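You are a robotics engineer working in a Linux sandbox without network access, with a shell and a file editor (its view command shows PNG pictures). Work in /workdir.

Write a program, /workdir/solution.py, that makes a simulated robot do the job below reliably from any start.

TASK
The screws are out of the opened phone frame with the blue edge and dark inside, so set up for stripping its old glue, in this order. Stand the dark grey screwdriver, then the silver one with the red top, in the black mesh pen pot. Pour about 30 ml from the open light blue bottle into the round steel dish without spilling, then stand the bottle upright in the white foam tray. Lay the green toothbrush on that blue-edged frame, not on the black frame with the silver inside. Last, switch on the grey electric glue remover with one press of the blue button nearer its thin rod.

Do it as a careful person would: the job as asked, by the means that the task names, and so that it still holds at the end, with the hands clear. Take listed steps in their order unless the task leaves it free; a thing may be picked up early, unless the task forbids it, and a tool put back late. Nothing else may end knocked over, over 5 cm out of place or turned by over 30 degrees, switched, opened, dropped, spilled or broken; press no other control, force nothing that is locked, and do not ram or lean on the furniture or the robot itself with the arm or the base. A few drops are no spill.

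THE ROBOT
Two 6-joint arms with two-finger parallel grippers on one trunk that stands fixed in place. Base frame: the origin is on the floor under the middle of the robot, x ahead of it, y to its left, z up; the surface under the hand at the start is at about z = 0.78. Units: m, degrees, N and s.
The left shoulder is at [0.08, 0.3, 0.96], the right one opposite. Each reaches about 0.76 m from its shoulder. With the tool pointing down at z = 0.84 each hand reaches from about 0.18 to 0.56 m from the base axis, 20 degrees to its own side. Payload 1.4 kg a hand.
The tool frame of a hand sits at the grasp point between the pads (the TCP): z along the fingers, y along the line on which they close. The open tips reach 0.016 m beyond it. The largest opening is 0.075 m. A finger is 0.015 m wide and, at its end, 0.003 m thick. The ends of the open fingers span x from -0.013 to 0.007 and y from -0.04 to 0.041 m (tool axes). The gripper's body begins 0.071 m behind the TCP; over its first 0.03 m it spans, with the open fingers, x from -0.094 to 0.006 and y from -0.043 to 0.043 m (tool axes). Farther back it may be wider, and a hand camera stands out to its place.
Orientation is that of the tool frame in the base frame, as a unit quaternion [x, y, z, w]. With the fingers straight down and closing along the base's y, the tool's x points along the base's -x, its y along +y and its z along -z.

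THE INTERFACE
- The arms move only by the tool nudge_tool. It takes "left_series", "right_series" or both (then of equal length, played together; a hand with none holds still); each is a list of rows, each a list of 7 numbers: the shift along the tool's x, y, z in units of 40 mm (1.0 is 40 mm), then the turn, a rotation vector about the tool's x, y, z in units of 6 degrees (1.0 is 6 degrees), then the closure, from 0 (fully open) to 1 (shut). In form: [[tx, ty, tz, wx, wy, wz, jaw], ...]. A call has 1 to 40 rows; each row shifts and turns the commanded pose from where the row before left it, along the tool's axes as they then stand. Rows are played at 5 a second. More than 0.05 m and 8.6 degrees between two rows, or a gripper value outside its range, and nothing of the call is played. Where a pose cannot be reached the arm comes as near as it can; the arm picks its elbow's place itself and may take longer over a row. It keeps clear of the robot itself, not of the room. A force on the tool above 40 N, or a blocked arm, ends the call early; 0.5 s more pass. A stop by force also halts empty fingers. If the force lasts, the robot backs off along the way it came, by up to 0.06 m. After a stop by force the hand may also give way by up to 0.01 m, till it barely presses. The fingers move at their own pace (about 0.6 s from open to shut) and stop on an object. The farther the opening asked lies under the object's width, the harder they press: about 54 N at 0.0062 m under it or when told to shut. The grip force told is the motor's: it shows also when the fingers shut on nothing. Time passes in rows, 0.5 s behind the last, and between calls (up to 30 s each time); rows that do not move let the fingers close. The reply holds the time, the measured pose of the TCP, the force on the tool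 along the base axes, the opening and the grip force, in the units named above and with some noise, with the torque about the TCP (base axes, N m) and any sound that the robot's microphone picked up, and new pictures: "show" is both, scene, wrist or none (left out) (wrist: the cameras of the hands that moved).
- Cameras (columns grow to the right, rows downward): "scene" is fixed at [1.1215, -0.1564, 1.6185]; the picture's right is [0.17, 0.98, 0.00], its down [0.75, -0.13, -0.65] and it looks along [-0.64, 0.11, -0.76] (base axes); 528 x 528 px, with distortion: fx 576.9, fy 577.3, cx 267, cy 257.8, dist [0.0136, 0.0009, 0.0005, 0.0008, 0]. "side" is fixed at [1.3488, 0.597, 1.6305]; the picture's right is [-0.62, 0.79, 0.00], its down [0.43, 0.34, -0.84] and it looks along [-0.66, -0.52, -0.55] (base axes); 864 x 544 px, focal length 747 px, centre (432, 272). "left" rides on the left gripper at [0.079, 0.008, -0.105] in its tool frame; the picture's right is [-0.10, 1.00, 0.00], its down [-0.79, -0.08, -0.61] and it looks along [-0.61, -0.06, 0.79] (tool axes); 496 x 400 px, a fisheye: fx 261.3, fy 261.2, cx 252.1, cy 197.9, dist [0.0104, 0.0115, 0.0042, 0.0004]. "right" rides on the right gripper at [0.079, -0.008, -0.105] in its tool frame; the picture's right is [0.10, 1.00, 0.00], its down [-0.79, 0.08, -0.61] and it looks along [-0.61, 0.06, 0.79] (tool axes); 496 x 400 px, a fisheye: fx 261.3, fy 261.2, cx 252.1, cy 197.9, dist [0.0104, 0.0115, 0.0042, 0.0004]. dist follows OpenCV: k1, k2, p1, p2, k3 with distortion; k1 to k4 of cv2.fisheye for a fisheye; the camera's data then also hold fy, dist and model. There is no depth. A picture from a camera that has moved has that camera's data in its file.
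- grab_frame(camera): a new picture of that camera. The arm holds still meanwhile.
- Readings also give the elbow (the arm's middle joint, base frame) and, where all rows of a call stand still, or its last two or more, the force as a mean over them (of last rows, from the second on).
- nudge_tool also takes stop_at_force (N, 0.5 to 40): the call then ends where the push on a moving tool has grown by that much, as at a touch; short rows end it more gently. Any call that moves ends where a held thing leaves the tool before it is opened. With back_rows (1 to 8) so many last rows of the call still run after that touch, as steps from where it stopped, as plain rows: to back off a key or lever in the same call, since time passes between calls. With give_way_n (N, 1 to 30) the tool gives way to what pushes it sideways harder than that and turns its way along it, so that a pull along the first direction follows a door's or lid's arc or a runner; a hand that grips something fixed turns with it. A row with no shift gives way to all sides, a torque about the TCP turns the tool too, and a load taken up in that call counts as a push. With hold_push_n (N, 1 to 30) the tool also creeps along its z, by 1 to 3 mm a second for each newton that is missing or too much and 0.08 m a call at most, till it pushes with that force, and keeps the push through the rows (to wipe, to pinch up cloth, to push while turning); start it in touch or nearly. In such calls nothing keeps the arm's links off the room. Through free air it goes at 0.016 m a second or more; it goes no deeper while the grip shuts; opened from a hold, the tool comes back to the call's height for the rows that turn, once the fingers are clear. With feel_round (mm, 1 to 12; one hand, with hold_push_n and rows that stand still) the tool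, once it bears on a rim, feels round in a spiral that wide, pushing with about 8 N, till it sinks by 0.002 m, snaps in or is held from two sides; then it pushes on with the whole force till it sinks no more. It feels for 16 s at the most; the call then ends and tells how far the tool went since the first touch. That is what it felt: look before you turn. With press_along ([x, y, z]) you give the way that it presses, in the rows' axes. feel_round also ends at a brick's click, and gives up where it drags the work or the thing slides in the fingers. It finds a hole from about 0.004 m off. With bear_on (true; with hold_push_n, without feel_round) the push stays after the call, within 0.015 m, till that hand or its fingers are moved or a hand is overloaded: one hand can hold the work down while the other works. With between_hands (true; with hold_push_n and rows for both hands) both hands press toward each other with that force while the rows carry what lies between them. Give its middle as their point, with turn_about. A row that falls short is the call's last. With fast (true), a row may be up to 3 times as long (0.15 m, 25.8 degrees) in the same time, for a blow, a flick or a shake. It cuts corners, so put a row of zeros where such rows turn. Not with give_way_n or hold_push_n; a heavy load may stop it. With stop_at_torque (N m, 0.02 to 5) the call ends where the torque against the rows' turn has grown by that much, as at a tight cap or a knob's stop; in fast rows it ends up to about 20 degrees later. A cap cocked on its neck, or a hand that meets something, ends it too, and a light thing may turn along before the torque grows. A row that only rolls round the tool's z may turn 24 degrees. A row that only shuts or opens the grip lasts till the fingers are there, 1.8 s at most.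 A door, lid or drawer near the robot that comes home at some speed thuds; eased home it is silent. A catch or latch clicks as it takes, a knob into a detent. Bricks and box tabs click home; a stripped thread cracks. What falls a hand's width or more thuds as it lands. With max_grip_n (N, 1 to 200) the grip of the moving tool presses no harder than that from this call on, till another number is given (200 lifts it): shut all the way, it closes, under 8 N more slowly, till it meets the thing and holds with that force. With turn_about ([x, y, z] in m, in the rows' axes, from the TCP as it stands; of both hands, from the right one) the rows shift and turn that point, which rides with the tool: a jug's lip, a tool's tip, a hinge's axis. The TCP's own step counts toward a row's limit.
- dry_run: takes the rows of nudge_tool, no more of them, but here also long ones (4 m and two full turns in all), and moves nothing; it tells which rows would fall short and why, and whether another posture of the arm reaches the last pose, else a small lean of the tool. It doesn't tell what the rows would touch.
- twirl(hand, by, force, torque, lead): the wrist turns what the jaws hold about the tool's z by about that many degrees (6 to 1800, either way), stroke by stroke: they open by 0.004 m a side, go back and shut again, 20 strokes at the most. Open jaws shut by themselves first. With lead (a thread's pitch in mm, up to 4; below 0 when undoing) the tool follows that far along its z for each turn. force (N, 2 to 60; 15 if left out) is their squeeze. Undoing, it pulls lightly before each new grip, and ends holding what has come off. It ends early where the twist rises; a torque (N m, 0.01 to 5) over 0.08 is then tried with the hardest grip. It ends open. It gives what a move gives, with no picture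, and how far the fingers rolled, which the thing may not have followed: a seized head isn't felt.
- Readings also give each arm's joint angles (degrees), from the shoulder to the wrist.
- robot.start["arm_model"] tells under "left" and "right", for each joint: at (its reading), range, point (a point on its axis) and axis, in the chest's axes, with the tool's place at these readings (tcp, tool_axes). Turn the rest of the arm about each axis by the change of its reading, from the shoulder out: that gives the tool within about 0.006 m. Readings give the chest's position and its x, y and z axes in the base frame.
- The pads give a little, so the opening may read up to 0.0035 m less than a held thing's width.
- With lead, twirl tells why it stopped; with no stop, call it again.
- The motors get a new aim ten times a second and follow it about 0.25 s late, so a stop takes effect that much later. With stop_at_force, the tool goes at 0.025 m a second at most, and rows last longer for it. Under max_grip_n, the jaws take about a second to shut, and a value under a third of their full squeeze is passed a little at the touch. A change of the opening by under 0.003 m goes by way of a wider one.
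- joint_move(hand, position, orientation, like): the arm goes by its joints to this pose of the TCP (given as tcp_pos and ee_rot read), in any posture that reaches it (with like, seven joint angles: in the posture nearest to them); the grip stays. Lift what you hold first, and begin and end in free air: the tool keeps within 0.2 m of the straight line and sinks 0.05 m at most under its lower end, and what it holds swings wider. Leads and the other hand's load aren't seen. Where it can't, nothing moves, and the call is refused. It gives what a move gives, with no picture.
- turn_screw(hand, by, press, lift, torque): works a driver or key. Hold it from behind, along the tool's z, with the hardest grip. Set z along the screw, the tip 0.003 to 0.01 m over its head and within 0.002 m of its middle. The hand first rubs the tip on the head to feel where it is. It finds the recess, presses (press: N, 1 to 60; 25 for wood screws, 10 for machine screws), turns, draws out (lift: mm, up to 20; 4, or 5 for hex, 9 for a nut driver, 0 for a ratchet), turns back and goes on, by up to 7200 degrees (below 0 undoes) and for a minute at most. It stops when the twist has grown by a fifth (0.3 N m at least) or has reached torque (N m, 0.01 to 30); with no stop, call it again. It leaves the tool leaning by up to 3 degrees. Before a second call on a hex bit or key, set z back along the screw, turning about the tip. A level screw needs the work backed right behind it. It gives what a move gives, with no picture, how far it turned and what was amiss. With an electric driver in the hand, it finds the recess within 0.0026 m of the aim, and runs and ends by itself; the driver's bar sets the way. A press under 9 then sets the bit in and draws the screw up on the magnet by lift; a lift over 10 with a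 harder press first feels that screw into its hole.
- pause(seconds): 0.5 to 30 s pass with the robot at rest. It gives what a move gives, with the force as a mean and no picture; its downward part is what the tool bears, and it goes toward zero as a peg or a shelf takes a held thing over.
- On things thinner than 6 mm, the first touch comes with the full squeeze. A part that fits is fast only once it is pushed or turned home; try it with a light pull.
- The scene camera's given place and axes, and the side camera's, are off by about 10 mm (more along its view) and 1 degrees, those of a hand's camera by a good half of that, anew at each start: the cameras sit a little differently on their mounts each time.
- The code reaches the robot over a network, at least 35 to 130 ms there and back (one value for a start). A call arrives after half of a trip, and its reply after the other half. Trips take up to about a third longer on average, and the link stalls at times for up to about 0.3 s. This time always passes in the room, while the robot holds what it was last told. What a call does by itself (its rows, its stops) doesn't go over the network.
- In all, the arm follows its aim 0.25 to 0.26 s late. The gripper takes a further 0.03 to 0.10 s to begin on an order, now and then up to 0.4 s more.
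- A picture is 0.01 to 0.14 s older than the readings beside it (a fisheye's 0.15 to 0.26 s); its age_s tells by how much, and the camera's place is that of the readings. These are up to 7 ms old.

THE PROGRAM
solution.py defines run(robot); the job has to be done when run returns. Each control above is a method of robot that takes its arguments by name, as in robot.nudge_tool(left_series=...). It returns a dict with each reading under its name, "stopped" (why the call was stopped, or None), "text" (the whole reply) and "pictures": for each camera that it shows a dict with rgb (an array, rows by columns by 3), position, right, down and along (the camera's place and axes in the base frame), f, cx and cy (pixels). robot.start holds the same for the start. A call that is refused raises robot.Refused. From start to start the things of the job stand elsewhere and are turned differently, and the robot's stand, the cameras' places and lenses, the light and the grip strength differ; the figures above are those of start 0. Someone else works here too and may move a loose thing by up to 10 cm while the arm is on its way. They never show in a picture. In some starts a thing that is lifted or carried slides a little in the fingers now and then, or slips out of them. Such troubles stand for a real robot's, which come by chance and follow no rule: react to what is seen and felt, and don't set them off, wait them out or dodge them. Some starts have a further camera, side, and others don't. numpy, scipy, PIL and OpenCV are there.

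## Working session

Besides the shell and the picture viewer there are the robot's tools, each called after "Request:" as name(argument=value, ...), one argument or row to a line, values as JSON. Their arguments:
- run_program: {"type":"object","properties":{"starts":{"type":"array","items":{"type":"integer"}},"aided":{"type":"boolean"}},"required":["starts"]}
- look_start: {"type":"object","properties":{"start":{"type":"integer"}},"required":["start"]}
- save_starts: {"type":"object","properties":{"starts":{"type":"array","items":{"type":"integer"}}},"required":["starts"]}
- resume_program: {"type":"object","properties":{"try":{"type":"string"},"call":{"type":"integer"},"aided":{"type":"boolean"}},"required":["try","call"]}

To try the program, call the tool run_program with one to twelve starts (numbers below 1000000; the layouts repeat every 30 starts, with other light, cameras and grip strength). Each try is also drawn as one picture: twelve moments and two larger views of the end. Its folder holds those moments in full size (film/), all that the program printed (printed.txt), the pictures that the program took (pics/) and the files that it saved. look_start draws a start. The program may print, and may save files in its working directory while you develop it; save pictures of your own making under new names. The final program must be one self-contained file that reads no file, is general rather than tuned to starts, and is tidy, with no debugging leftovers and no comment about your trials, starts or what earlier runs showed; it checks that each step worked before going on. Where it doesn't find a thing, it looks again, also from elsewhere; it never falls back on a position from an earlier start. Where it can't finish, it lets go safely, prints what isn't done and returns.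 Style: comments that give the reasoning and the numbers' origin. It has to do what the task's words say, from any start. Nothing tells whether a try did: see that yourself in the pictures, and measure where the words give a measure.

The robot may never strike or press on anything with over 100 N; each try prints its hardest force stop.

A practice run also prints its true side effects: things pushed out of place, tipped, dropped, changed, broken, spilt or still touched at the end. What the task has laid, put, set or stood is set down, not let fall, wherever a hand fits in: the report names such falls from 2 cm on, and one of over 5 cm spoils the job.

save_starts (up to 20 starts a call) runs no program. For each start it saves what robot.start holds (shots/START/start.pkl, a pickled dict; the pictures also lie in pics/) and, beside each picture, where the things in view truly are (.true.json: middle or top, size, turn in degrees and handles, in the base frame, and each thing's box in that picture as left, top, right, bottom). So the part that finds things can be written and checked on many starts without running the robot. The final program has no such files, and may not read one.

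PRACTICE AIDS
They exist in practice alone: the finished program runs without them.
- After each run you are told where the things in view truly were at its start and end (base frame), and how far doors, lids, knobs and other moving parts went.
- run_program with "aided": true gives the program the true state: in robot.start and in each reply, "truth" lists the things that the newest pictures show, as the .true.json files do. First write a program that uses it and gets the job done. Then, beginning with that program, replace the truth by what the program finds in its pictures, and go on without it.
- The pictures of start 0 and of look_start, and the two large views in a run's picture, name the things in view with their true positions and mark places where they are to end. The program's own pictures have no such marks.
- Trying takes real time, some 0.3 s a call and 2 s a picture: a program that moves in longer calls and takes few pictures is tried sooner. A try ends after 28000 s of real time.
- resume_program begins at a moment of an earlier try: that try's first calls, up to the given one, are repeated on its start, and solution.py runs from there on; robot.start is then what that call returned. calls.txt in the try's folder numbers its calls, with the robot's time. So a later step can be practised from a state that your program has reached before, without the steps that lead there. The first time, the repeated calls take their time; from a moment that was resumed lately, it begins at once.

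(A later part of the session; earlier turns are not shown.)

View /workdir/view/s.png

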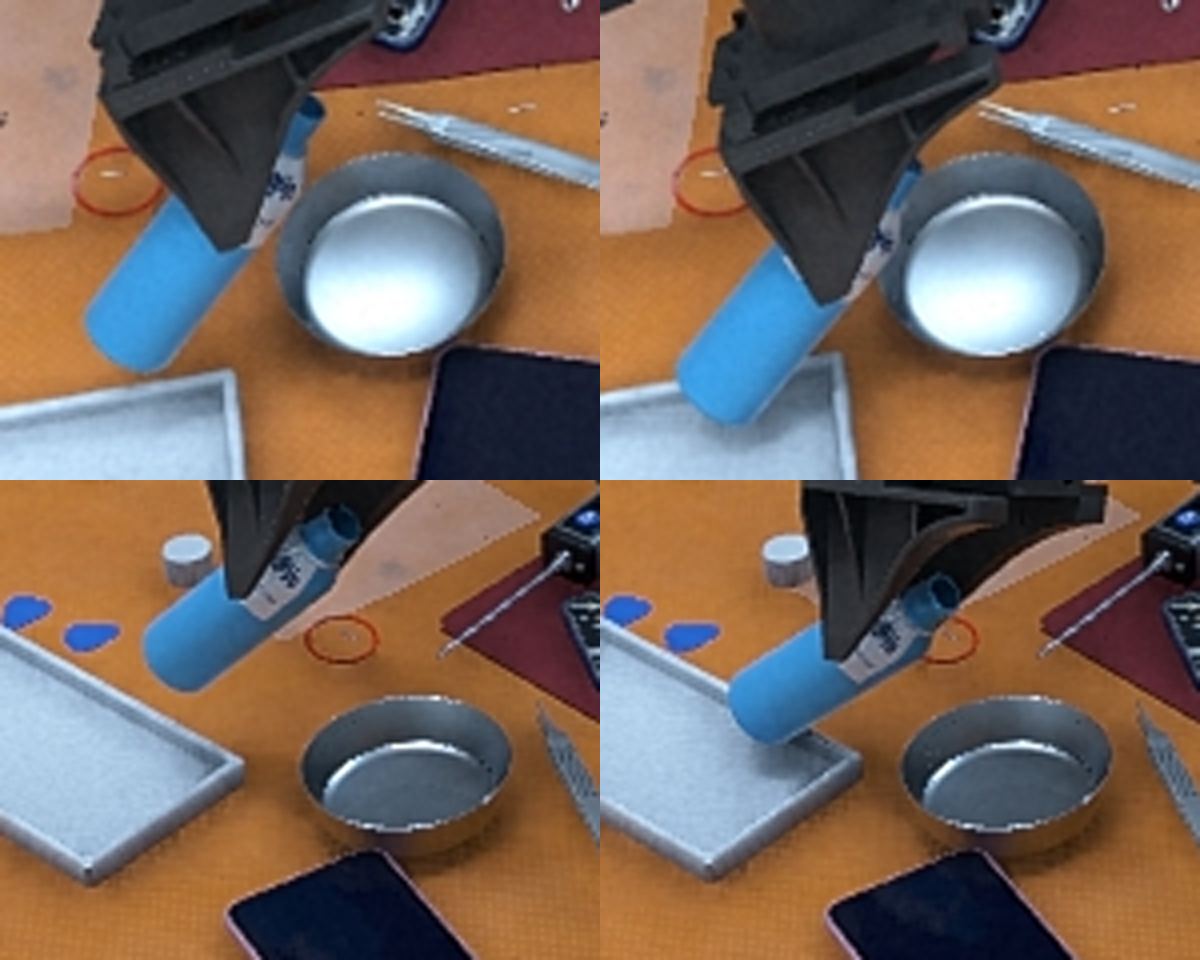

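```bash
cd /workdir && ls && ls src runs && wc -l src/*.py && cat build.sh
```

```text
__pycache__
ana.py
ana2.py
boxfit.py
build.sh
crop.py
geo.py
grip.py
gt.pkl
kin.py
mock.py
o0.txt
o1.txt
off.py
p.out
pics
probe.npz
rp.py
runs
sfm.py
sheet.py
shots
solution.py
src
start0
t_cal.py
t_close.py
t_col.py
t_dbg.py
t_det.py
t_gt.py
t_kin.py
t_ortho.py
t_ov.py
t_plan.py
t_probe.py
t_probe2.py
t_prof.py
t_rect.py
t_sur.py
t_tip.py
t_tone.py
t_top.py
t_why.py
tab.py
tab2.py
view
runs:
003_start0
004_start0
004_start1
005_start0
006_start0
007_start13
007_start15
007_start19
008_start13
008_start15
008_start19
009_start0
010_start13
010_start15
010_start19
011_start15
012_start0
012_start15
012_start23
012_start9
013_start0
014_start0
015_start0
016_start0
017_start0

src:
a_geometry.py
b_survey.py
c_motion.py
d_sight.py
e_job.py
f_steps.py
z_dev.py
z_exp.py
z_pour.py
z_probe.py
  189 src/a_geometry.py
  328 src/b_survey.py
  304 src/c_motion.py
  210 src/d_sight.py
  115 src/e_job.py
  321 src/f_steps.py
   52 src/z_dev.py
    6 src/z_exp.py
   20 src/z_pour.py
   10 src/z_probe.py
 1555 total
#!/bin/bash
cd /workdir
if [ -n "$1" ]; then cat src/[a-y]_*.py src/z_dev.py src/$1.py > solution.py; else cat src/[a-y]_*.py > solution.py; fi
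python3 -m py_compile solution.py
```

```bash
cd /workdir && cat src/a_geometry.py src/c_motion.py
```

```text
import cv2
import numpy as np
from scipy import ndimage, sparse
from scipy.sparse import csgraph
from scipy.sparse.linalg import spsolve
from scipy.spatial.transform import Rotation

BENCH = 0.78        # height of the work surface, from the robot's description
FULL_OPEN = 0.075   # the gripper's largest opening
UP = np.array([0.0, 0.0, 1.0])
SIDES = ("left", "right")


class Setback(Exception):
    """A step did not work out; the message tells why."""


# ---------------------------------------------------------------------------
# Geometry. A pose is a 4 x 4 matrix; most helpers take whole stacks of them.
# ---------------------------------------------------------------------------

def unit(v):
    v = np.asarray(v, float)
    return v / np.linalg.norm(v, axis=-1, keepdims=True)


def skew(v):
    half = np.zeros(v.shape[:-1] + (3, 3))
    half[..., 1, 0], half[..., 0, 2], half[..., 2, 1] = v[..., 2], v[..., 1], v[..., 0]
    return half - half.swapaxes(-1, -2)


def pose(rotation=np.eye(3), position=np.zeros(3)):
    rotation, position = np.asarray(rotation, float), np.asarray(position, float)
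    out = np.zeros(np.broadcast_shapes(rotation.shape[:-2], position.shape[:-1]) + (4, 4))
    out[..., :3, :3], out[..., :3, 3], out[..., 3, 3] = rotation, position, 1
    return out


def shift(x=0.0, y=0.0, z=0.0):
    return pose(position=np.stack(np.broadcast_arrays(x, y, z), -1))


def turn(axis, angle):
    """A turn by `angle` (radians) about the axis "x", "y" or "z", or about a unit vector."""
    k = skew(np.eye(3)["xyz".index(axis)] if isinstance(axis, str) else axis)
    angle = np.asarray(angle, float)[..., None, None]
    return pose(np.eye(3) + np.sin(angle) * k + (1 - np.cos(angle)) * (k @ k))


def twist(six):
    """The pose for a rotation vector followed by a position."""
    return pose(Rotation.from_rotvec(six[:3]).as_matrix(), six[3:])


def rotvec(frame):
    return Rotation.from_matrix(frame[..., :3, :3]).as_rotvec()


def inverse(frame):
    back = frame[..., :3, :3].swapaxes(-1, -2)
    return pose(back, -(back @ frame[..., :3, 3:])[..., 0])


def apply(frame, points):
    return points @ frame[..., :3, :3].swapaxes(-1, -2) + frame[..., None, :3, 3]


def from_axes(axes, position):
    """The pose with these (rounded) x, y and z axes."""
    u, _, v = np.linalg.svd(np.array(axes, float).T)
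    return pose(u @ v, position)


def blend(a, b, part):
    """The pose `part` of the way from a to b, along a straight line and the shortest turn."""
    swing = Rotation.from_rotvec(part * rotvec(inverse(a) @ b)).as_matrix()
    return pose(a[:3, :3] @ swing, a[:3, 3] + part * (b[:3, 3] - a[:3, 3]))


def heading(frame):
    """The direction of a frame's x axis, seen from above."""
    return np.arctan2(frame[..., 1, 0], frame[..., 0, 0])


def apart(a, b):
    return np.linalg.norm(a[..., :3, 3] - b[..., :3, 3], axis=-1)


def combinations(*choices):
    """One flat array for each choice; together they list every combination."""
    return [grid.ravel() for grid in np.meshgrid(*choices, indexing="ij")]


DOWN = turn("y", np.pi)   # fingers straight down, closing along y


class Chain:
    """One arm's kinematics in the base frame, from the robot's own arm model."""

    JOINTS = [0, 1, 3, 4, 5, 6]   # the third of the seven listed joints does not exist on this arm

    def __init__(self, start, side):
        model = start["arm_model"][side]
        chest = from_axes(start["chest axes"], start["chest position"])
        self.at = np.radians(model["at"])[self.JOINTS]
        self.limits = np.radians(model["range"])[self.JOINTS]
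        self.points = apply(chest, np.array(model["point"])[self.JOINTS])
        self.axes = unit(np.array(model["axis"])[self.JOINTS]) @ chest[:3, :3].T
        self.home = chest @ from_axes(model["tool_axes"], model["tcp"])
        # The closed-form inverse needs the link sizes. They are read off in a square posture:
        # the arm ahead, the upper arm upright and the hand straight down.
        self.square = np.radians([0, 0, 90, 90, 90, 0])
        points, axes = self.joints(self.square)
        self.tool = self.forward(self.square)
        self.base, self.shoulder = points[0], points[1]
        self.upper, self.fore = points[2] - points[1], points[3] - points[2]
        self.drop = points[3, 2] - points[4, 2]
        self.wrist = apply(inverse(self.tool), np.array([[*points[5, :2], points[4, 2]]]))[0]
        self.signs = np.sign([axes[0, 2], axes[4, 0], axes[5, 2]])

    def links(self, q):
        """How each link is displaced from the model's posture."""
        out, total = [], np.eye(4)
        for j in range(6):
            step = turn(self.axes[j], q[..., j] - self.at[j])
            step[..., :3, 3] = self.points[j] - step[..., :3, :3] @ self.points[j]
            total = total @ step
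            out.append(total)
        return np.stack(out, -3)

    def forward(self, q):
        return self.links(q)[..., 5, :, :] @ self.home

    def joints(self, q):
        """A point on each joint's axis, and the axis."""
        links = self.links(q)
        return (apply(links, self.points[:, None])[..., 0, :],
                (links[..., :3, :3] @ self.axes[..., None])[..., 0])

    def outreach(self, q):
        """How far the wrist lies ahead of the base's axis; over it, the arm would have to whirl round."""
        shoulder, elbow, pitch = np.moveaxis(np.cumsum((q - self.square)[..., 1:4], -1), -1, 0)
        return (self.shoulder[0] - self.base[0] - self.drop * np.sin(pitch)
                + sum(link[0] * np.cos(angle) + link[2] * np.sin(angle)
                      for link, angle in ((self.upper, shoulder), (self.fore, elbow))))

    def backward(self, tool):
        """Joint angles, elbow up, for a tool pose; NaN where the arm is too short."""
        wrist = apply(tool, self.wrist[None])[..., 0, :] - self.base
        bearing = np.arctan2(wrist[..., 1], wrist[..., 0])
        local = turn("z", -bearing) @ tool
        pitch = np.arctan2(local[..., 0, 2], local[..., 2, 2]) % (2 * np.pi)
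        yaw = np.arcsin(np.clip(local[..., 1, 2], -1, 1))
        rest = turn("x", -yaw) @ turn("y", np.pi - pitch) @ local @ inverse(self.tool)
        roll = np.arctan2(rest[..., 1, 0], rest[..., 0, 0])
        offset = self.shoulder - self.base
        out = np.hypot(wrist[..., 0], wrist[..., 1]) - offset[0] - self.drop * np.sin(pitch)
        high = wrist[..., 2] - offset[2] - self.drop * np.cos(pitch)
        a, b = np.linalg.norm(self.upper), np.linalg.norm(self.fore)
        with np.errstate(invalid="ignore"):
            bend = np.arccos((out ** 2 + high ** 2 - a * a - b * b) / (2 * a * b))
        lean = np.arctan2(out, high) - np.arctan2(b * np.sin(bend), a + b * np.cos(bend))
        shoulder = lean - np.arctan2(self.upper[0], self.upper[2])
        elbow = lean + bend - np.arctan2(self.fore[0], self.fore[2]) - shoulder
        return self.square + np.stack([bearing * self.signs[0], shoulder, elbow,
                                       pitch - np.pi - shoulder - elbow,
                                       yaw * self.signs[1], roll * self.signs[2]], -1)


# ---------------------------------------------------------------------------
# The hand's shape, in the tool frame
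# ---------------------------------------------------------------------------

TIP = 0.016   # how far the fingertips reach beyond the TCP
# A finger is a triangular plate with its straight edge on the camera's side. Sections of it,
# measured in the hand cameras' pictures: z, the x of its slanted edge, its thickness.
FINGER = np.array([[TIP, -0.004, 0.003], [0.004, -0.012, 0.004], [-0.016, -0.026, 0.009],
                   [-0.039, -0.048, 0.017], [-0.052, -0.066, 0.024], [-0.060, -0.094, 0.025]])
FINGER_EDGE = 0.006


def finger_points(opening, sign, count=12):
    """Points on the four long edges of one finger and down the middle of its back."""
    z = np.linspace(TIP, FINGER[-1, 0], count)
    slant, thick = (np.interp(-z, -FINGER[:, 0], FINGER[:, k]) for k in (1, 2))
    edge = np.full(count, FINGER_EDGE)
    lines = [(edge, 0 * z), (slant, 0 * z), (edge, thick), (slant, thick / 2), ((edge + slant) / 2, thick)]
    return np.vstack([np.c_[x, sign * (opening / 2 + y), z] for x, y in lines])


# ---------------------------------------------------------------------------
# What the arms must keep clear of
# ---------------------------------------------------------------------------

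def balls(points, radius):
    """Rows of x, y, z and radius: the form in which all moving shapes are checked."""
    points = np.asarray(points, float)
    return np.concatenate([points, np.broadcast_to(radius, points.shape[:-1])[..., None]], -1)


def carried(frame, shape):
    """A shape of balls given in a frame, in the base frame."""
    return balls(apply(frame, shape[..., :3]), shape[..., 3])


def gap_between(a, b):
    """The least gap between two shapes (or stacks of shapes) of balls."""
    apart = np.linalg.norm(a[..., :, None, :3] - b[..., None, :, :3], axis=-1)
    return (apart - a[..., :, None, 3] - b[..., None, :, 3]).min((-1, -2))


def gap_to_tube(shape, centre, radius, height, wall):
    """The least gap to an upright tube on the bench; a wall as thick as the radius makes it solid."""
    aside = abs(np.linalg.norm(shape[..., :2] - centre[:2], axis=-1) - (radius - wall / 2)) - wall / 2
    above = shape[..., 2] - BENCH - height
    outside = np.hypot(np.maximum(aside, 0), np.maximum(above, 0))
    return (outside + np.minimum(np.maximum(aside, above), 0) - shape[..., 3]).min(-1)


def soft_least(terms):
    """Close to the least of the terms, but it also gains a little from each of the others."""
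    return np.where(terms.min(0) > 0, (np.maximum(terms, 1e-6) ** -4).sum(0) ** -0.25, terms.min(0))


class Room:
    """A cautious height map of the bench, plus the tall things of the job as exact shapes."""

    CELL = 0.008
    FLAT, TALLEST = 0.025, 0.26   # phones and tools lying down; a spray can

    def __init__(self):
        self.xs, self.ys = np.arange(-0.1, 1.0, self.CELL), np.arange(-0.95, 0.95, self.CELL)
        self.zs = np.arange(0, self.TALLEST + 0.1, self.CELL)
        # name -> centre, radius, height, wall; the first is the post in the middle of the beam
        self.tubes = {"post": (np.zeros(2), 0.05, 1.0, 0.05)}
        self.shapes = {}   # name -> balls
        self.set_heights(np.full((len(self.xs), len(self.ys)), self.TALLEST))

    def carve(self, views):
        """Wherever a camera sees the bench or its mat through a point, that point is free."""
        levels = self.zs[self.zs < self.TALLEST]
        grid = plan_grid(self.xs, self.ys, BENCH)
        hull, votes = np.full(grid.shape[:2], self.TALLEST), np.zeros(grid.shape[:2], int)
        for view in views:
            ground = cv2.erode(view.ground, np.ones((3, 3)))
            free = np.array([view.sample(ground, grid + z * UP) > 0.9 for z in levels])
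            hull = np.minimum(hull, np.where(free.any(0), levels[free.argmax(0)], self.TALLEST))
            votes += free[0]
        # Beside the bench no bench is seen either, but nothing stands there.
        top = np.zeros(votes.shape, np.uint8)
        seen = cv2.erode((votes >= 2).astype(np.uint8), np.ones((3, 3)))
        cv2.fillConvexPoly(top, cv2.convexHull(cv2.findNonZero(seen)), 1)
        hull = ndimage.grey_opening(hull * top, 3)
        # Over a flat thing the carving leaves a tent, which rises no steeper than the cameras look
        # down. Only what is steeper or higher than that counts as tall.
        inward = ndimage.distance_transform_edt(hull > 0, sampling=self.CELL)
        tall = ndimage.binary_dilation(hull > np.minimum(0.045 + inward, 0.12), iterations=5)
        self.set_heights(np.where(tall, hull, np.minimum(hull, self.FLAT)))

    def set_heights(self, heights):
        self.heights = heights
        solid = self.zs <= heights[..., None]
        self.distance = ndimage.distance_transform_edt(~solid, sampling=self.CELL).astype(np.float32)

    def note_tube(self, name, centre, radius, height, wall):
        """Keep an exact shape for this thing, in place of its coarse outline in the height map."""
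        self.tubes[name] = centre, radius, height, wall
        near = np.hypot(self.xs[:, None] - centre[0], self.ys - centre[1]) < radius + 0.03
        if self.heights[near].max(initial=0) > self.FLAT:
            self.set_heights(np.where(near, np.minimum(self.heights, self.FLAT), self.heights))

    def gap(self, shape, skip=(), over=0.0):
        """The least gap of a shape to the room; the height map counts only from `over` upward."""
        cells = (shape[..., :3] - [self.xs[0], self.ys[0], BENCH - over]) / self.CELL
        distance = ndimage.map_coordinates(self.distance, np.moveaxis(cells, -1, 0), order=1, mode="nearest")
        gaps = [(distance - shape[..., 3]).min(-1)]
        gaps += [gap_to_tube(shape, *tube) for name, tube in self.tubes.items() if name not in skip]
        gaps += [gap_between(shape, other) for name, other in self.shapes.items() if name not in skip]
        return np.min(gaps, 0)


# ---------------------------------------------------------------------------
# One arm: its moves are planned in true poses and sent in the poses that it reads
# ---------------------------------------------------------------------------

# The gripper's body, its motors, and the camera on its stalk (tool frame).
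HAND = np.vstack([balls(np.stack(combinations([-0.082, -0.044, -0.006], [-0.032, 0, 0.032], -0.08), 1), 0.017),
                  [[-0.044, 0, -0.115, 0.035], [-0.044, 0, -0.165, 0.04], [-0.085, 0, -0.105, 0.02],
                   [0.035, 0, -0.118, 0.012], [0.083, 0, -0.112, 0.026]]])
# Two corners of the beam that carries the arms, with the berth that the robot gives it (by dry runs).
BEAM = np.array([[-0.17, -0.45, 0.6], [0.175, 0.45, 0.875]])
NOTHING = np.zeros((0, 4))
STEADY, GENTLE = (0.04, 8.0), (0.012, 3.0)   # paces: metres and degrees in a row


class Arm:
    def __init__(self, robot, side, survey, room):
        self.robot, self.side, self.survey, self.room = robot, side, survey, room
        self.chain, self.reply = survey.chains[side], robot.start
        self.other = None
        self.aim = self.told             # the commanded pose, which the rows add up from
        self.opening = self.width        # the commanded opening
        self.load = NOTHING              # the shape of what it holds (tool frame)
        self.random = np.random.default_rng(0)

    # -- readings

    @property
    def told(self):
        return pose(Rotation.from_quat(self.reply[self.side + "_ee_rot"]).as_matrix(),
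                    self.reply[self.side + "_tcp_pos"])

    @property
    def tool(self):
        return self.survey.correct(self.side, self.told)

    @property
    def q(self):
        return np.radians(self.reply[self.side + "_joint angles"])[Chain.JOINTS] + self.survey.offsets[self.side]

    @property
    def width(self):
        return self.reply[self.side + "_grip_width"]

    def look(self):
        """A picture from this hand, once it is at rest (the pictures are up to 0.26 s old)."""
        self.send([self.aim], show="wrist")
        picture = self.reply["pictures"][self.side]
        return self.survey.place(View(self.side, picture, self.told, self.width))

    # -- checks on postures; q may be a whole stack of them

    def slack(self, q):
        """How far (radians) the joints stay from their ends and from the postures where they jump."""
        told = q - self.survey.offsets[self.side]
        low = self.chain.limits[:, 0].copy()
        low[2] = np.radians(25)   # the arm is fully stretched at 14 degrees
        ends = np.minimum(told - low, self.chain.limits[:, 1] - told).min(-1)
        return np.nan_to_num(np.minimum(ends, 5 * (self.chain.outreach(told) - 0.04)), nan=-1)

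    def limbs(self, q):
        """Balls along the upper arm and the forearm, and for the wrist's motor."""
        points, _ = self.chain.joints(q)
        wrist = apply(self.chain.forward(q), self.chain.wrist[None])[..., 0, :]
        part = np.linspace(0, 1, 5)[:, None]
        runs = [points[..., k, None, :] * (1 - part) + points[..., k + 1, None, :] * part for k in (1, 2)]
        return balls(np.concatenate([*runs, (wrist + 1.7 * (points[..., 4, :] - wrist))[..., None, :]], -2), 0.04)

    def gaps(self, q, opening=None, load=None, skip=(), working=False):
        """The least gaps of the arm, the hand, and the fingers with the load; -1 where the robot would balk.

        When `working`, the fingers and the load may come down among flat things (up to 4 cm).
        """
        tool, limbs = self.chain.forward(q), self.limbs(q)
        opening, load = self.width if opening is None else opening, self.load if load is None else load
        fingers = balls(np.vstack([finger_points(opening, sign, 10) for sign in (-1, 1)]), 0.0)
        hand, slim = carried(tool, HAND), np.concatenate([carried(tool, fingers), carried(tool, load)], -2)
        whole = np.concatenate([hand, slim[..., ::7, :], limbs[..., -1:, :]], -2)
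        to_beam = np.linalg.norm(whole[..., :3] - np.clip(whole[..., :3], *BEAM), axis=-1) - whole[..., 3]
        own = np.min([to_beam.min(-1), gap_between(whole, limbs[..., :4, :]) - 0.02,
                      gap_between(whole[..., len(HAND) - 1:-1, :], limbs[..., 4:9, :]) - 0.015], 0)
        others = np.vstack([self.other.limbs(self.other.q), carried(self.other.tool, HAND[-5:]),
                            carried(self.other.tool, np.array([[0, 0, -0.02, 0.05]]))])
        arm = np.minimum(self.room.gap(limbs[..., 4:, :]),
                         gap_between(np.concatenate([whole, limbs[..., 4:, :]], -2), others) - 0.02)
        return np.array([np.where(own > 0, arm, -1), self.room.gap(hand),
                         self.room.gap(slim, skip, 0.04 if working else 0.0)])

    def gap(self, q, opening=None):
        return self.gaps(q, opening).min(0)

    def merit(self, legs):
        """How good each of many plans is: 0 is barely possible and 1 is comfortable.

        A leg is: tool poses (plans, steps, 4, 4), the opening, the load, and the things to be touched.
        """
        postures = [self.chain.backward(leg[0]) for leg in legs]
        slack = np.min([self.slack(q).min(-1) for q in postures], 0)
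        merit = slack - 10
        possible = np.flatnonzero(slack > 0.03)[:500]
        for part in (possible[i:i + 100] for i in range(0, len(possible), 100)):
            terms = [slack[None, part] / 0.2]
            for q, (_, opening, load, skip) in zip(postures, legs):
                gaps = self.gaps(q[part], opening, load if load.ndim == 2 else load[part, None], skip, True)
                terms.append(np.maximum(gaps.min(-1), -0.1) / [[0.03], [0.02], [0.014]])
            merit[part] = soft_least(np.vstack(terms))
        return merit

    # -- moves

    def rows(self, aims):
        """The rows that lead from the present commanded pose through these."""
        steps = inverse(np.array([self.aim, *aims[:-1]])) @ np.array(aims)
        closure = np.full(len(steps), np.clip(1 - self.opening / FULL_OPEN, 0, 1))
        return {self.side + "_series": np.c_[steps[:, :3, 3] / 0.04, np.degrees(rotvec(steps)) / 6, closure].tolist()}

    def send(self, aims, **options):
        """Play one row for each of these commanded poses."""
        for i in range(0, len(aims), 40):
            self.reply = self.robot.nudge_tool(**self.rows(aims[i:i + 40]), **options)
            self.aim = aims[i:i + 40][-1]
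            trouble = self.reply["stopped"] or next((key for key in self.reply if "out of reach" in key), None)
            if trouble:
                self.aim = self.told
                raise Setback(f"the {self.side} arm did not finish its move ({trouble})")

    def aims(self, postures, pace):
        """Commanded poses through these true postures, in steps no longer than the pace."""
        told = np.vstack([self.chain.backward(self.aim), postures - self.survey.offsets[self.side]])
        told[0] = np.where(np.isnan(told[0]), told[1], told[0])
        dense = np.vstack([np.linspace(a, b, 2 + int(abs(b - a).max() / 0.02))[1:] for a, b in zip(told, told[1:])])
        dense = np.vstack([told[0], dense])
        tools = self.chain.forward(dense)
        steps = inverse(tools[:-1]) @ tools[1:]
        effort = np.max([np.linalg.norm(steps[:, :3, 3], axis=1) / pace[0],
                         np.degrees(np.linalg.norm(rotvec(steps), axis=1)) / pace[1],
                         np.degrees(abs(np.diff(dense, axis=0)).max(1)) / (1.5 * pace[1])], 0)
        effort = np.r_[0, np.cumsum(effort + 1e-9)]
        marks = np.linspace(0, effort[-1], int(np.ceil(effort[-1])) + 1)[1:]
        return self.chain.forward(np.stack([np.interp(marks, effort, joint) for joint in dense.T], 1))

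    def drive(self, postures, pace=STEADY, **options):
        self.send(self.aims(postures, pace), **options)

    def allowed(self, postures):
        """Whether the robot's own check against meeting itself passes this path."""
        aims = self.aims(postures, STEADY)
        aims = aims[np.unique(np.linspace(0, len(aims) - 1, 40).astype(int))]
        return not any("fall short" in key for key in self.robot.dry_run(**self.rows(aims)))

    def line(self, goal, pace=STEADY, **options):
        """Go straight to a true pose."""
        start = self.tool
        postures = self.chain.backward(np.array([blend(start, goal, part) for part in np.linspace(0, 1, 9)[1:]]))
        if self.slack(postures[-1]) < -0.02 or np.isnan(postures).any():
            raise Setback(f"the {self.side} arm cannot follow its path")
        self.drive(postures, pace, **options)

    def settle(self, goal, within=0.001):
        """The soft joints stop some millimetres short; aim beyond the goal until the hand is there."""
        wanted = self.chain.backward(goal)
        for _ in range(5):
            aim = self.chain.backward(self.aim) + 0.85 * (wanted - self.chain.backward(self.tool))
            lead = np.linalg.norm((self.chain.forward(aim) - self.chain.forward(wanted - self.survey.offsets[self.side]))[:3, 3])
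            # Friction and sag make up 12 mm at most; a longer lead would be pressing on something.
            if np.linalg.norm((self.tool - goal)[:3, 3]) < within or not lead < 0.016:
                break
            self.drive([aim + self.survey.offsets[self.side]], GENTLE)
        return np.linalg.norm((self.tool - goal)[:3, 3])

    def travel(self, goal, pace=STEADY):
        """Go to a true pose by a path of postures that keeps clear of everything."""
        start, end = self.q, self.chain.backward(goal)
        if self.slack(end) < 0:
            raise Setback(f"the {self.side} arm cannot reach its goal")
        ends = self.gap(np.array([start, end]))

        def berth(a, b):
            """The least gap on an edge; leaving and arriving at a tight spot does not count."""
            run = np.linspace(a, b, 3 + int(abs(b - a).max() / 0.04))
            gaps, tools = self.gap(run), self.chain.forward(run)
            excused = np.min([ends[k] - 0.004 + 0.15 * apart(tools, tool) for k, tool in enumerate((self.tool, goal))], 0)
            return gaps[gaps < excused].min(initial=1) if self.slack(run[1:]).min() > -0.02 else -1

        # A roadmap of postures: above and behind both ends, then ever more scattered ones.
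        nodes = [self.chain.backward(shift(z=rise) @ tool @ shift(z=-back)) for tool in (self.tool, goal)
                 for rise, back in ((0.05, 0), (0.11, 0), (0.04, 0.05))]
        nodes, berths = [start, end] + [q for q in nodes if self.slack(q) > 0], {}
        for wanted, scatter in zip(np.geomspace(0.03, 0.01, 14), np.linspace(0.1, 0.45, 14)):
            lengths = abs(np.array(nodes)[:, None] - nodes).max(-1) + 0.1
            while True:   # edges are checked only once they lie on the shortest route
                for edge, gap in berths.items():
                    lengths[edge] *= gap >= wanted
                before = csgraph.dijkstra(lengths, indices=0, return_predecessors=True)[1]
                if before[1] < 0:
                    break
                route = [1]
                while route[0]:
                    route.insert(0, before[route[0]])
                unchecked = [edge for edge in zip(route, route[1:]) if edge not in berths]
                if not unchecked:
                    return self.drive(np.array(nodes)[route[1:]], pace)
                berths[unchecked[-1]] = berth(*(nodes[k] for k in unchecked[-1]))
            more = start + self.random.random((80, 1)) * (end - start)
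            more += scatter * self.random.normal([0, -0.7, 0, -0.4, 0, 0], 1, more.shape)
            more = more[self.slack(more) > 0.05]
            nodes += list(more[self.gap(more) > 0.035][:3])
        raise Setback(f"the {self.side} arm finds no clear path")

    def grip(self, opening, **options):
        self.opening = opening
        self.send([self.aim], **options)
```

```bash
cd /workdir && cat src/b_survey.py
```

```text
# ---------------------------------------------------------------------------
# Pictures, and the self-calibration that makes all cameras and both arms agree
# ---------------------------------------------------------------------------

ORANGE = np.array([190.0, 126.0, 66.0])   # the bench's colour, to which all pictures are balanced


def colour(darkest, lightest, red, blue):
    """A range of colours: of brightness, and of log(red / green) and log(blue / green)."""
    low, high = np.array([np.log([darkest + 4, lightest + 4]), red, blue], np.float32).T
    return [((low + high) / 2, (high - low) / 2)]


def likeness(tones, ranges):
    """1 well inside one of these ranges of colours, 0.5 on its border and 0 far outside."""
    away = [np.square(np.square((tones[..., :3] - middle) / half)).sum(-1) for middle, half in ranges]
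    return 1 / (1 + np.square(np.min(away, 0)))


# Read off balanced pictures, in which grey looks a little blue.
BARE = colour(35, 330, (0.28, 0.53), (-0.88, -0.38))
GROUND = BARE + colour(35, 130, (0.52, 0.95), (-0.1, 0.36))   # the bench or its dark red work mat
DARK = colour(4, 125, (-0.48, 0.27), (-0.32, 0.45))
BLACK = colour(-2, 62, (-2.0, 0.4), (-0.4, 1.6))
STEEL = colour(50, 450, (-0.42, 0.26), (-0.32, 0.40))
SILVER = colour(75, 450, (-0.38, 0.18), (-0.22, 0.38))
WHITE = colour(135, 400, (-0.32, 0.10), (-0.15, 0.28))
RED = colour(15, 190, (0.58, 2.6), (-0.35, 1.3))
GREEN = colour(70, 330, (-0.70, 0.06), (-0.40, 0.03))
LIGHT_BLUE = colour(40, 260, (-1.5, -0.15), (0.08, 0.62))
BLUE = colour(50, 260, (-1.0, -0.15), (0.24, 0.9))


class View:
    """One picture with its lens and its pose. The survey keeps `frame` corrected."""

    def __init__(self, camera, picture, tool=None, opening=0.0):
        self.camera, self.lens = camera, picture
        self.told = from_axes([picture[k] for k in ("right", "down", "along")], picture["position"])
        self.frame = self.told
        self.told_tool = self.tool = tool     # the hand's pose, for a hand camera
        self.wobble = np.zeros(6)             # what the arm's error model leaves unexplained
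        self.usable = self._usable(opening)
        # Cameras differ in gain and colour cast, so each picture is balanced on the orange bench.
        smooth = cv2.GaussianBlur(picture["rgb"].astype(np.float32), (0, 0), 0.6)
        red, green, blue = np.moveaxis(smooth, -1, 0)
        warm = (red > 70) & (green > 0.45 * red) & (green < 0.82 * red) & (blue < 0.7 * green)
        gain = ORANGE / np.median(smooth[warm], 0) if warm.sum() > 500 else 1
        self.smooth = (smooth * gain).astype(np.float32)
        red, green, blue = np.moveaxis(np.log(self.smooth + 4), -1, 0)
        # Brightness and hue apart, so that shade changes only the first; then where the room is seen.
        self.tones = np.dstack([(red + green + blue) / 3, red - green, blue - green, self.usable])
        self.bench, self.ground = ((likeness(self.tones, shade) > 0.5) * self.usable for shade in (BARE, GROUND))

    @property
    def eye(self):
        return self.frame[:3, 3]

    def pixels(self, points):
        """Where these points of the base frame lie in the picture."""
        frame = self.frame.astype(points.dtype)
        x, y, z = np.moveaxis((points - frame[:3, 3]) @ frame[:3, :3], -1, 0)
        k = [float(value) for value in self.lens.get("dist", np.zeros(5))]
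        if self.lens.get("model") == "fisheye":
            r = np.sqrt(x * x + y * y) + 1e-9
            angle = np.arctan2(r, z)
            a2 = angle * angle
            scale = angle * (1 + a2 * (k[0] + a2 * (k[1] + a2 * (k[2] + a2 * k[3])))) / r
            u, v = x * scale, y * scale
        else:
            x, y = x / np.maximum(z, 0.01), y / np.maximum(z, 0.01)
            r2 = x * x + y * y
            scale = 1 + r2 * (k[0] + r2 * (k[1] + r2 * k[4]))
            u = x * scale + 2 * k[2] * x * y + k[3] * (r2 + 2 * x * x)
            v = y * scale + 2 * k[3] * x * y + k[2] * (r2 + 2 * y * y)
        return np.stack([self.lens["f"] * u + self.lens["cx"],
                         self.lens.get("fy", self.lens["f"]) * v + self.lens["cy"]], -1)

    def detail(self, points):
        """How much this view counts at a point: its pixels per square millimetre of bench."""
        line = self.eye - points
        return 1e-6 * self.lens["f"] ** 2 * (0.3 + 0.7 * abs(unit(line)[..., 2])) / (line ** 2).sum(-1)

    def sample(self, image, points):
        """The values of a picture-sized array at these points; zero outside the picture."""
        where = self.pixels(points).astype(np.float32)
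        where = where.reshape(-1, where.shape[-2], 2)
        values = np.concatenate([cv2.remap(image, where[i:i + 30000], None, cv2.INTER_LINEAR)
                                 for i in range(0, len(where), 30000)])   # OpenCV's size limit
        return values.reshape(points.shape[:-1] + image.shape[2:])

    def _usable(self, opening):
        """1 where the picture shows the room, 0 on its own hand and in the fisheye's dark corners."""
        height, width = self.lens["rgb"].shape[:2]
        usable = np.ones((height, width), np.float32)
        if self.tool is not None:
            parts = [finger_points(opening, sign) for sign in (-1, 1)]
            outlines = [self.pixels(apply(self.tool, part)) for part in parts]
            base = np.vstack(outlines)[:, 1].max() - 0.12 * height   # the body fills the rest below
            for outline in outlines:
                cv2.fillConvexPoly(usable, cv2.convexHull(outline.astype(np.int32)), 0)
            usable[int(base):] = 0
            rows, columns = np.indices(usable.shape)
            usable[np.hypot(columns - width / 2, rows - height / 2) > 0.57 * width] = 0
            # The camera sits up to some 8 mm off its nominal place, which is about 18 px on the fingers.
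            usable = cv2.erode(usable, cv2.getStructuringElement(cv2.MORPH_ELLIPSE, (37, 37)))
        return usable


def plan_grid(xs, ys, z):
    return np.stack(np.broadcast_arrays(xs[:, None], ys[None, :], z), -1)


class Survey:
    """Bundle adjustment of all pictures, with the arms' errors among the unknowns.

    The arms are read 2 to 6 degrees off, but nearly all of that is one fixed offset in each joint.
    Small patches on the bench are matched from picture to picture, and the joint offsets and all
    cameras' mounts are solved for. That brings hands and cameras to agree within 1 to 2 mm.
    """

    # Expected size of each unknown (radians, m), from the robot's description.
    JOINT, HAND_MOUNT, FIXED_MOUNT = [0.05] * 6, [0.008] * 3 + [0.004] * 3, [0.02] * 3 + [0.012] * 3
    WOBBLE = [0.0025] * 3 + [0.0007] * 3   # play and sag, which the offsets do not explain
    TIPS = np.array([[0.004, -0.0395, TIP], [0.004, 0.0395, TIP]])   # the open fingers' very ends
    HALF = 10                              # a patch has 2 * HALF + 1 cells a side

    def __init__(self, chains):
        self.chains = chains
        self.offsets = {side: np.zeros(6) for side in SIDES}
        self.mounts = {camera: np.zeros(6) for camera in (*SIDES, "scene", "side")}
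        self.views = []
        self.marks = np.zeros((0, 3))   # the patches' places
        self.sources = []               # for each: the view that it is cut from, and its ray there
        self.bare = []                  # for each: whether it is a speck on the bare bench
        self.sightings = {}             # (view number, mark number) -> ray in the camera's frame
        self.tips = {}                  # side -> a view of its camera, and the open fingertips' pixels

    def correct(self, side, told):
        """The true pose of a tool that is read at `told`."""
        chain = self.chains[side]
        q = chain.backward(told)
        if np.isnan(q).any():
            return told
        return chain.forward(q + self.offsets[side]) @ inverse(chain.forward(q)) @ told

    def place(self, view):
        """Set a view's pose from the present calibration."""
        if view.tool is None:
            view.frame = view.told.copy()
        else:
            view.tool = self.correct(view.camera, view.told_tool)
            view.frame = view.tool @ inverse(view.told_tool) @ view.told
        view.frame = view.frame @ twist(self.mounts[view.camera] + view.wobble)
        return view

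    def add(self, view):
        """Tie a new picture to the earlier ones and improve the calibration with it."""
        tied = {v for v, _ in self.sightings}
        known = sum(v.camera == view.camera for i, v in enumerate(self.views) if i in tied)
        self.views.append(self.place(view))
        new, old = len(self.views) - 1, len(self.marks)
        if old:
            if known < 4:   # 6 degrees at 0.5 m and a slant are some 8 cm on the bench
                self._match(new, range(old), cell=0.002, reach=40)
                self._solve([30, 15, 8, 4, 2, 2])
            self._match(new, range(old), cell=0.0013, reach=9)
            self._solve([4, 2, 1])
        self._spawn(new)
        for other in range(new):
            self._match(other, range(old, len(self.marks)), cell=0.0013, reach=7)
        if old:
            self._solve([2, 1, 1])
        return view

    def find_tips(self, views):
        """Find the open fingertips in a hand's pictures; that fixes the camera against its fingers."""
        view = views[0]
        # The fingers are dark in every picture, while the background is bright in at least one.
        brightest = np.max([v.smooth[..., 0] for v in views], 0)
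        found = []
        for u, v in view.pixels(apply(view.tool, self.TIPS)).astype(int):
            crop = cv2.resize(brightest[v - 25:v + 35, u - 25:u + 25], None, fx=4, fy=4)
            parts, _ = ndimage.label(crop < (crop.min() + np.percentile(crop, 80)) / 2)
            rows, columns = np.nonzero(parts == np.bincount(parts[-1], minlength=2)[1:].argmax() + 1)
            end = rows < rows.min(initial=0x7fff) + 8
            if not 20 < end.sum() < 300 or rows.min() == 0:   # no slim tip stands out
                return
            found.append([u - 25 + (columns[end].mean() - 1.5) / 4, v - 25 + (rows.min() - 2) / 4])
        self.tips[view.camera] = view, np.array(found)
        self._solve([2, 1, 1])

    def _tip_terms(self):
        """The fingertips' misses and their slopes, as rows of the least-squares problem."""
        slopes, misses = np.zeros((4 * len(SIDES), 6 * len(self._unknowns()))), np.zeros(4 * len(SIDES))
        for k, side in enumerate(SIDES):
            if side in self.tips:
                view, found = self.tips[side]
                tips = apply(view.frame @ twist(view.wobble) @ inverse(view.frame) @ view.tool, self.TIPS)
                seen = view.pixels(tips)
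                misses[4 * k:4 * k + 4] = (seen - found).ravel()
                for i, nudge in enumerate(1e-4 * np.eye(6)):
                    moved = apply(view.frame @ twist(-nudge) @ inverse(view.frame), tips)
                    slopes[4 * k:4 * k + 4, 6 * (2 + k) + i] = (view.pixels(moved) - seen).ravel() / 1e-4
        trust = 2 / (1 + misses ** 2 / 25)   # good to half a pixel, unless something else was found
        return slopes * trust[:, None], misses * trust

    def _patches(self, view, centres, cell, half):
        """Top views round these points; the rectifying makes far-apart viewpoints comparable."""
        steps = cell * np.arange(-half, half + 1)
        patches = view.sample(view.smooth, centres[:, None, None] + plan_grid(steps, steps, 0))
        return [cv2.GaussianBlur(patch, (0, 0), 0.0014 / cell) for patch in patches]

    @staticmethod
    def _sees(view, points, margin):
        """Whether a square round each point is in plain view, and not too far off or slanted."""
        square = points[:, None] + margin * plan_grid(np.arange(-1, 2), np.arange(-1, 2), 0).reshape(-1, 3)
        line = view.eye - points
        steep = line[:, 2] > 0.42 * np.linalg.norm(line, axis=1)
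        return steep & (view.sample(view.usable, square).min(1) > 0.5)

    def _match(self, number, marks, cell, reach):
        view, marks = self.views[number], np.array(marks, int)
        if len(marks):
            marks = marks[self._sees(view, self.marks[marks], 0.012)]
        for m in marks:
            source, ray = self.sources[m]
            self.sightings.pop((number, m), None)
            line = source.frame[:3, :3] @ ray
            centre = source.eye + line * (self.marks[m, 2] - source.eye[2]) / line[2]
            patch = self._patches(source, centre[None], cell, self.HALF)[0]
            window = self._patches(view, self.marks[m][None], cell, self.HALF + reach)[0]
            score = cv2.matchTemplate(window, patch, cv2.TM_CCOEFF_NORMED)
            i, j = np.unravel_index(score.argmax(), score.shape)
            if score[i, j] < 0.8 or min(i, j) == 0 or max(i, j) == 2 * reach:
                continue
            fine = [(a - c) / (2 * (a + c - 2 * b) - 1e-9)
                    for a, b, c in (score[i - 1:i + 2, j], score[i, j - 1:j + 2])]
            found = self.marks[m] + cell * np.array([i + fine[0] - reach, j + fine[1] - reach, 0])
            self.sightings[number, m] = unit((found - view.eye) @ view.frame[:3, :3])

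    def _spawn(self, number):
        """Make new marks from the corners in this view that no mark accounts for yet."""
        view, cell = self.views[number], 0.002
        xs, ys = np.arange(0.05, 0.9, cell), np.arange(-0.85, 0.85, cell)
        grid = plan_grid(xs, ys, BENCH + 0.004)
        top = cv2.GaussianBlur(view.sample(view.smooth, grid), (0, 0), 0.8)
        bench = view.sample(view.bench, grid)
        free = self._sees(view, grid[::2, ::2].reshape(-1, 3), 0.016).reshape(grid[::2, ::2].shape[:2])
        free = cv2.resize(free.astype(np.uint8), bench.shape[::-1], interpolation=cv2.INTER_NEAREST)
        free &= cv2.blur(bench, (61, 61)) > 0.15   # on the bench, not on the floor beside it
        for v, m in self.sightings:
            if v == number:
                x, y, _ = self.marks[m]
                cv2.circle(free, (int((y - ys[0]) / cell), int((x - xs[0]) / cell)), 8, 0, -1)
        corners = cv2.goodFeaturesToTrack(top.mean(2), 150 if number == 0 else 50, 0.01, 8,
                                          mask=free, blockSize=5)
        for j, i in ([] if corners is None else corners[:, 0].astype(int)):
            ray = unit((grid[i, j] - view.eye) @ view.frame[:3, :3])
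            self.sightings[number, len(self.marks)] = ray
            self.marks = np.vstack([self.marks, grid[i, j]])
            self.sources.append((view, ray))
            self.bare.append(bench[max(i - 6, 0):i + 7, max(j - 6, 0):j + 7].mean() > 0.85)

    def _unknowns(self):
        """All calibration vectors, each with its expected size."""
        return ([(self.offsets[side], self.JOINT) for side in SIDES]
                + [(mount, self.HAND_MOUNT if camera in SIDES else self.FIXED_MOUNT)
                   for camera, mount in self.mounts.items()]
                + [(view.wobble, self.WOBBLE if view.camera in SIDES else [1e-6] * 6) for view in self.views])

    def _view_slopes(self):
        """How each view turns and shifts, in the base frame, with each unknown."""
        slopes = sparse.lil_matrix((6 * len(self.views), 6 * len(self._unknowns())))
        for i, view in enumerate(self.views):
            rows, own = slice(6 * i, 6 * i + 6), np.kron(np.eye(2), view.frame[:3, :3])
            blocks = {2 + list(self.mounts).index(view.camera): own, 2 + len(self.mounts) + i: own}
            if view.camera in SIDES:
                chain = self.chains[view.camera]
                points, axes = chain.joints(np.nan_to_num(chain.backward(view.tool)))
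                blocks[SIDES.index(view.camera)] = np.c_[axes, np.cross(axes, view.eye - points)].T
            for k, block in blocks.items():
                slopes[rows, 6 * k:6 * k + 6] = block
        return slopes.tocsr()

    def _solve(self, tolerances):
        """Gauss-Newton steps. Each discounts the sightings that miss by more than its tolerance (px)."""
        vi, mi = np.array(list(self.sightings)).T
        rays = np.array(list(self.sightings.values()))
        across = unit(np.cross(rays, [0, 1, 0]))
        focal = np.array([view.lens["f"] for view in self.views])[vi, None, None]
        across = np.stack([across, np.cross(rays, across)], 1) * focal
        columns = np.c_[6 * vi[:, None] + np.arange(6), 6 * len(self.views) + 3 * mi[:, None] + np.arange(3)]
        where = np.repeat(np.arange(2 * len(vi)), 9), np.repeat(columns, 2, 0).ravel()
        unknowns, bare = self._unknowns(), np.array(self.bare)
        for tolerance in tolerances:
            frames = np.array([view.frame for view in self.views])[vi]
            line = self.marks[mi] - frames[:, :3, 3]
            far = np.linalg.norm(line, axis=1)[:, None]
            slope = across @ frames[:, :3, :3].swapaxes(1, 2) / far[..., None]
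            miss = (slope @ line[..., None])[..., 0]
            slope -= miss[..., None] * (line / far ** 2)[:, None]
            weight = 1 / tolerance / (1 + (miss ** 2).sum(1) / tolerance ** 2)
            entries = np.concatenate([slope @ skew(line), -slope, slope], 2) * weight[:, None, None]
            jacobian = sparse.csr_matrix((entries.ravel(), where),
                                         (2 * len(vi), 6 * len(self.views) + self.marks.size))
            jacobian = jacobian @ sparse.block_diag([self._view_slopes(), sparse.eye(self.marks.size)])
            tip_slopes, tip_misses = self._tip_terms()
            tip_slopes = np.pad(tip_slopes, ((0, 0), (0, self.marks.size)))
            jacobian = sparse.vstack([jacobian, sparse.csr_matrix(tip_slopes)])
            misses = np.r_[(miss * weight[:, None]).ravel(), tip_misses]
            # Specks lie on the bench itself; other marks mostly on flat things, some higher.
            rise = self.marks[:, 2] - BENCH - np.where(bare, 0.0005, 0.006)
            spread = np.hypot(np.where(bare, 0.002, 0.01), 1.5 * rise)
            stiffness = np.r_[np.concatenate([size for _, size in unknowns]),
                              np.c_[np.full((len(rise), 2), 0.3), spread].ravel()] ** -2
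            away = np.r_[np.concatenate([value for value, _ in unknowns]),
                         np.c_[np.zeros((len(rise), 2)), rise].ravel()]
            step = -spsolve((jacobian.T @ jacobian + sparse.diags(stiffness)).tocsc(),
                            jacobian.T @ misses + stiffness * away)
            for k, (value, _) in enumerate(unknowns):
                value += step[6 * k:6 * k + 6]
            self.marks += step[6 * len(unknowns):].reshape(-1, 3)
            for view in self.views:
                self.place(view)
        self.agreeing = np.bincount(vi[np.linalg.norm(miss, axis=1) < 1.5], minlength=len(self.views))
```

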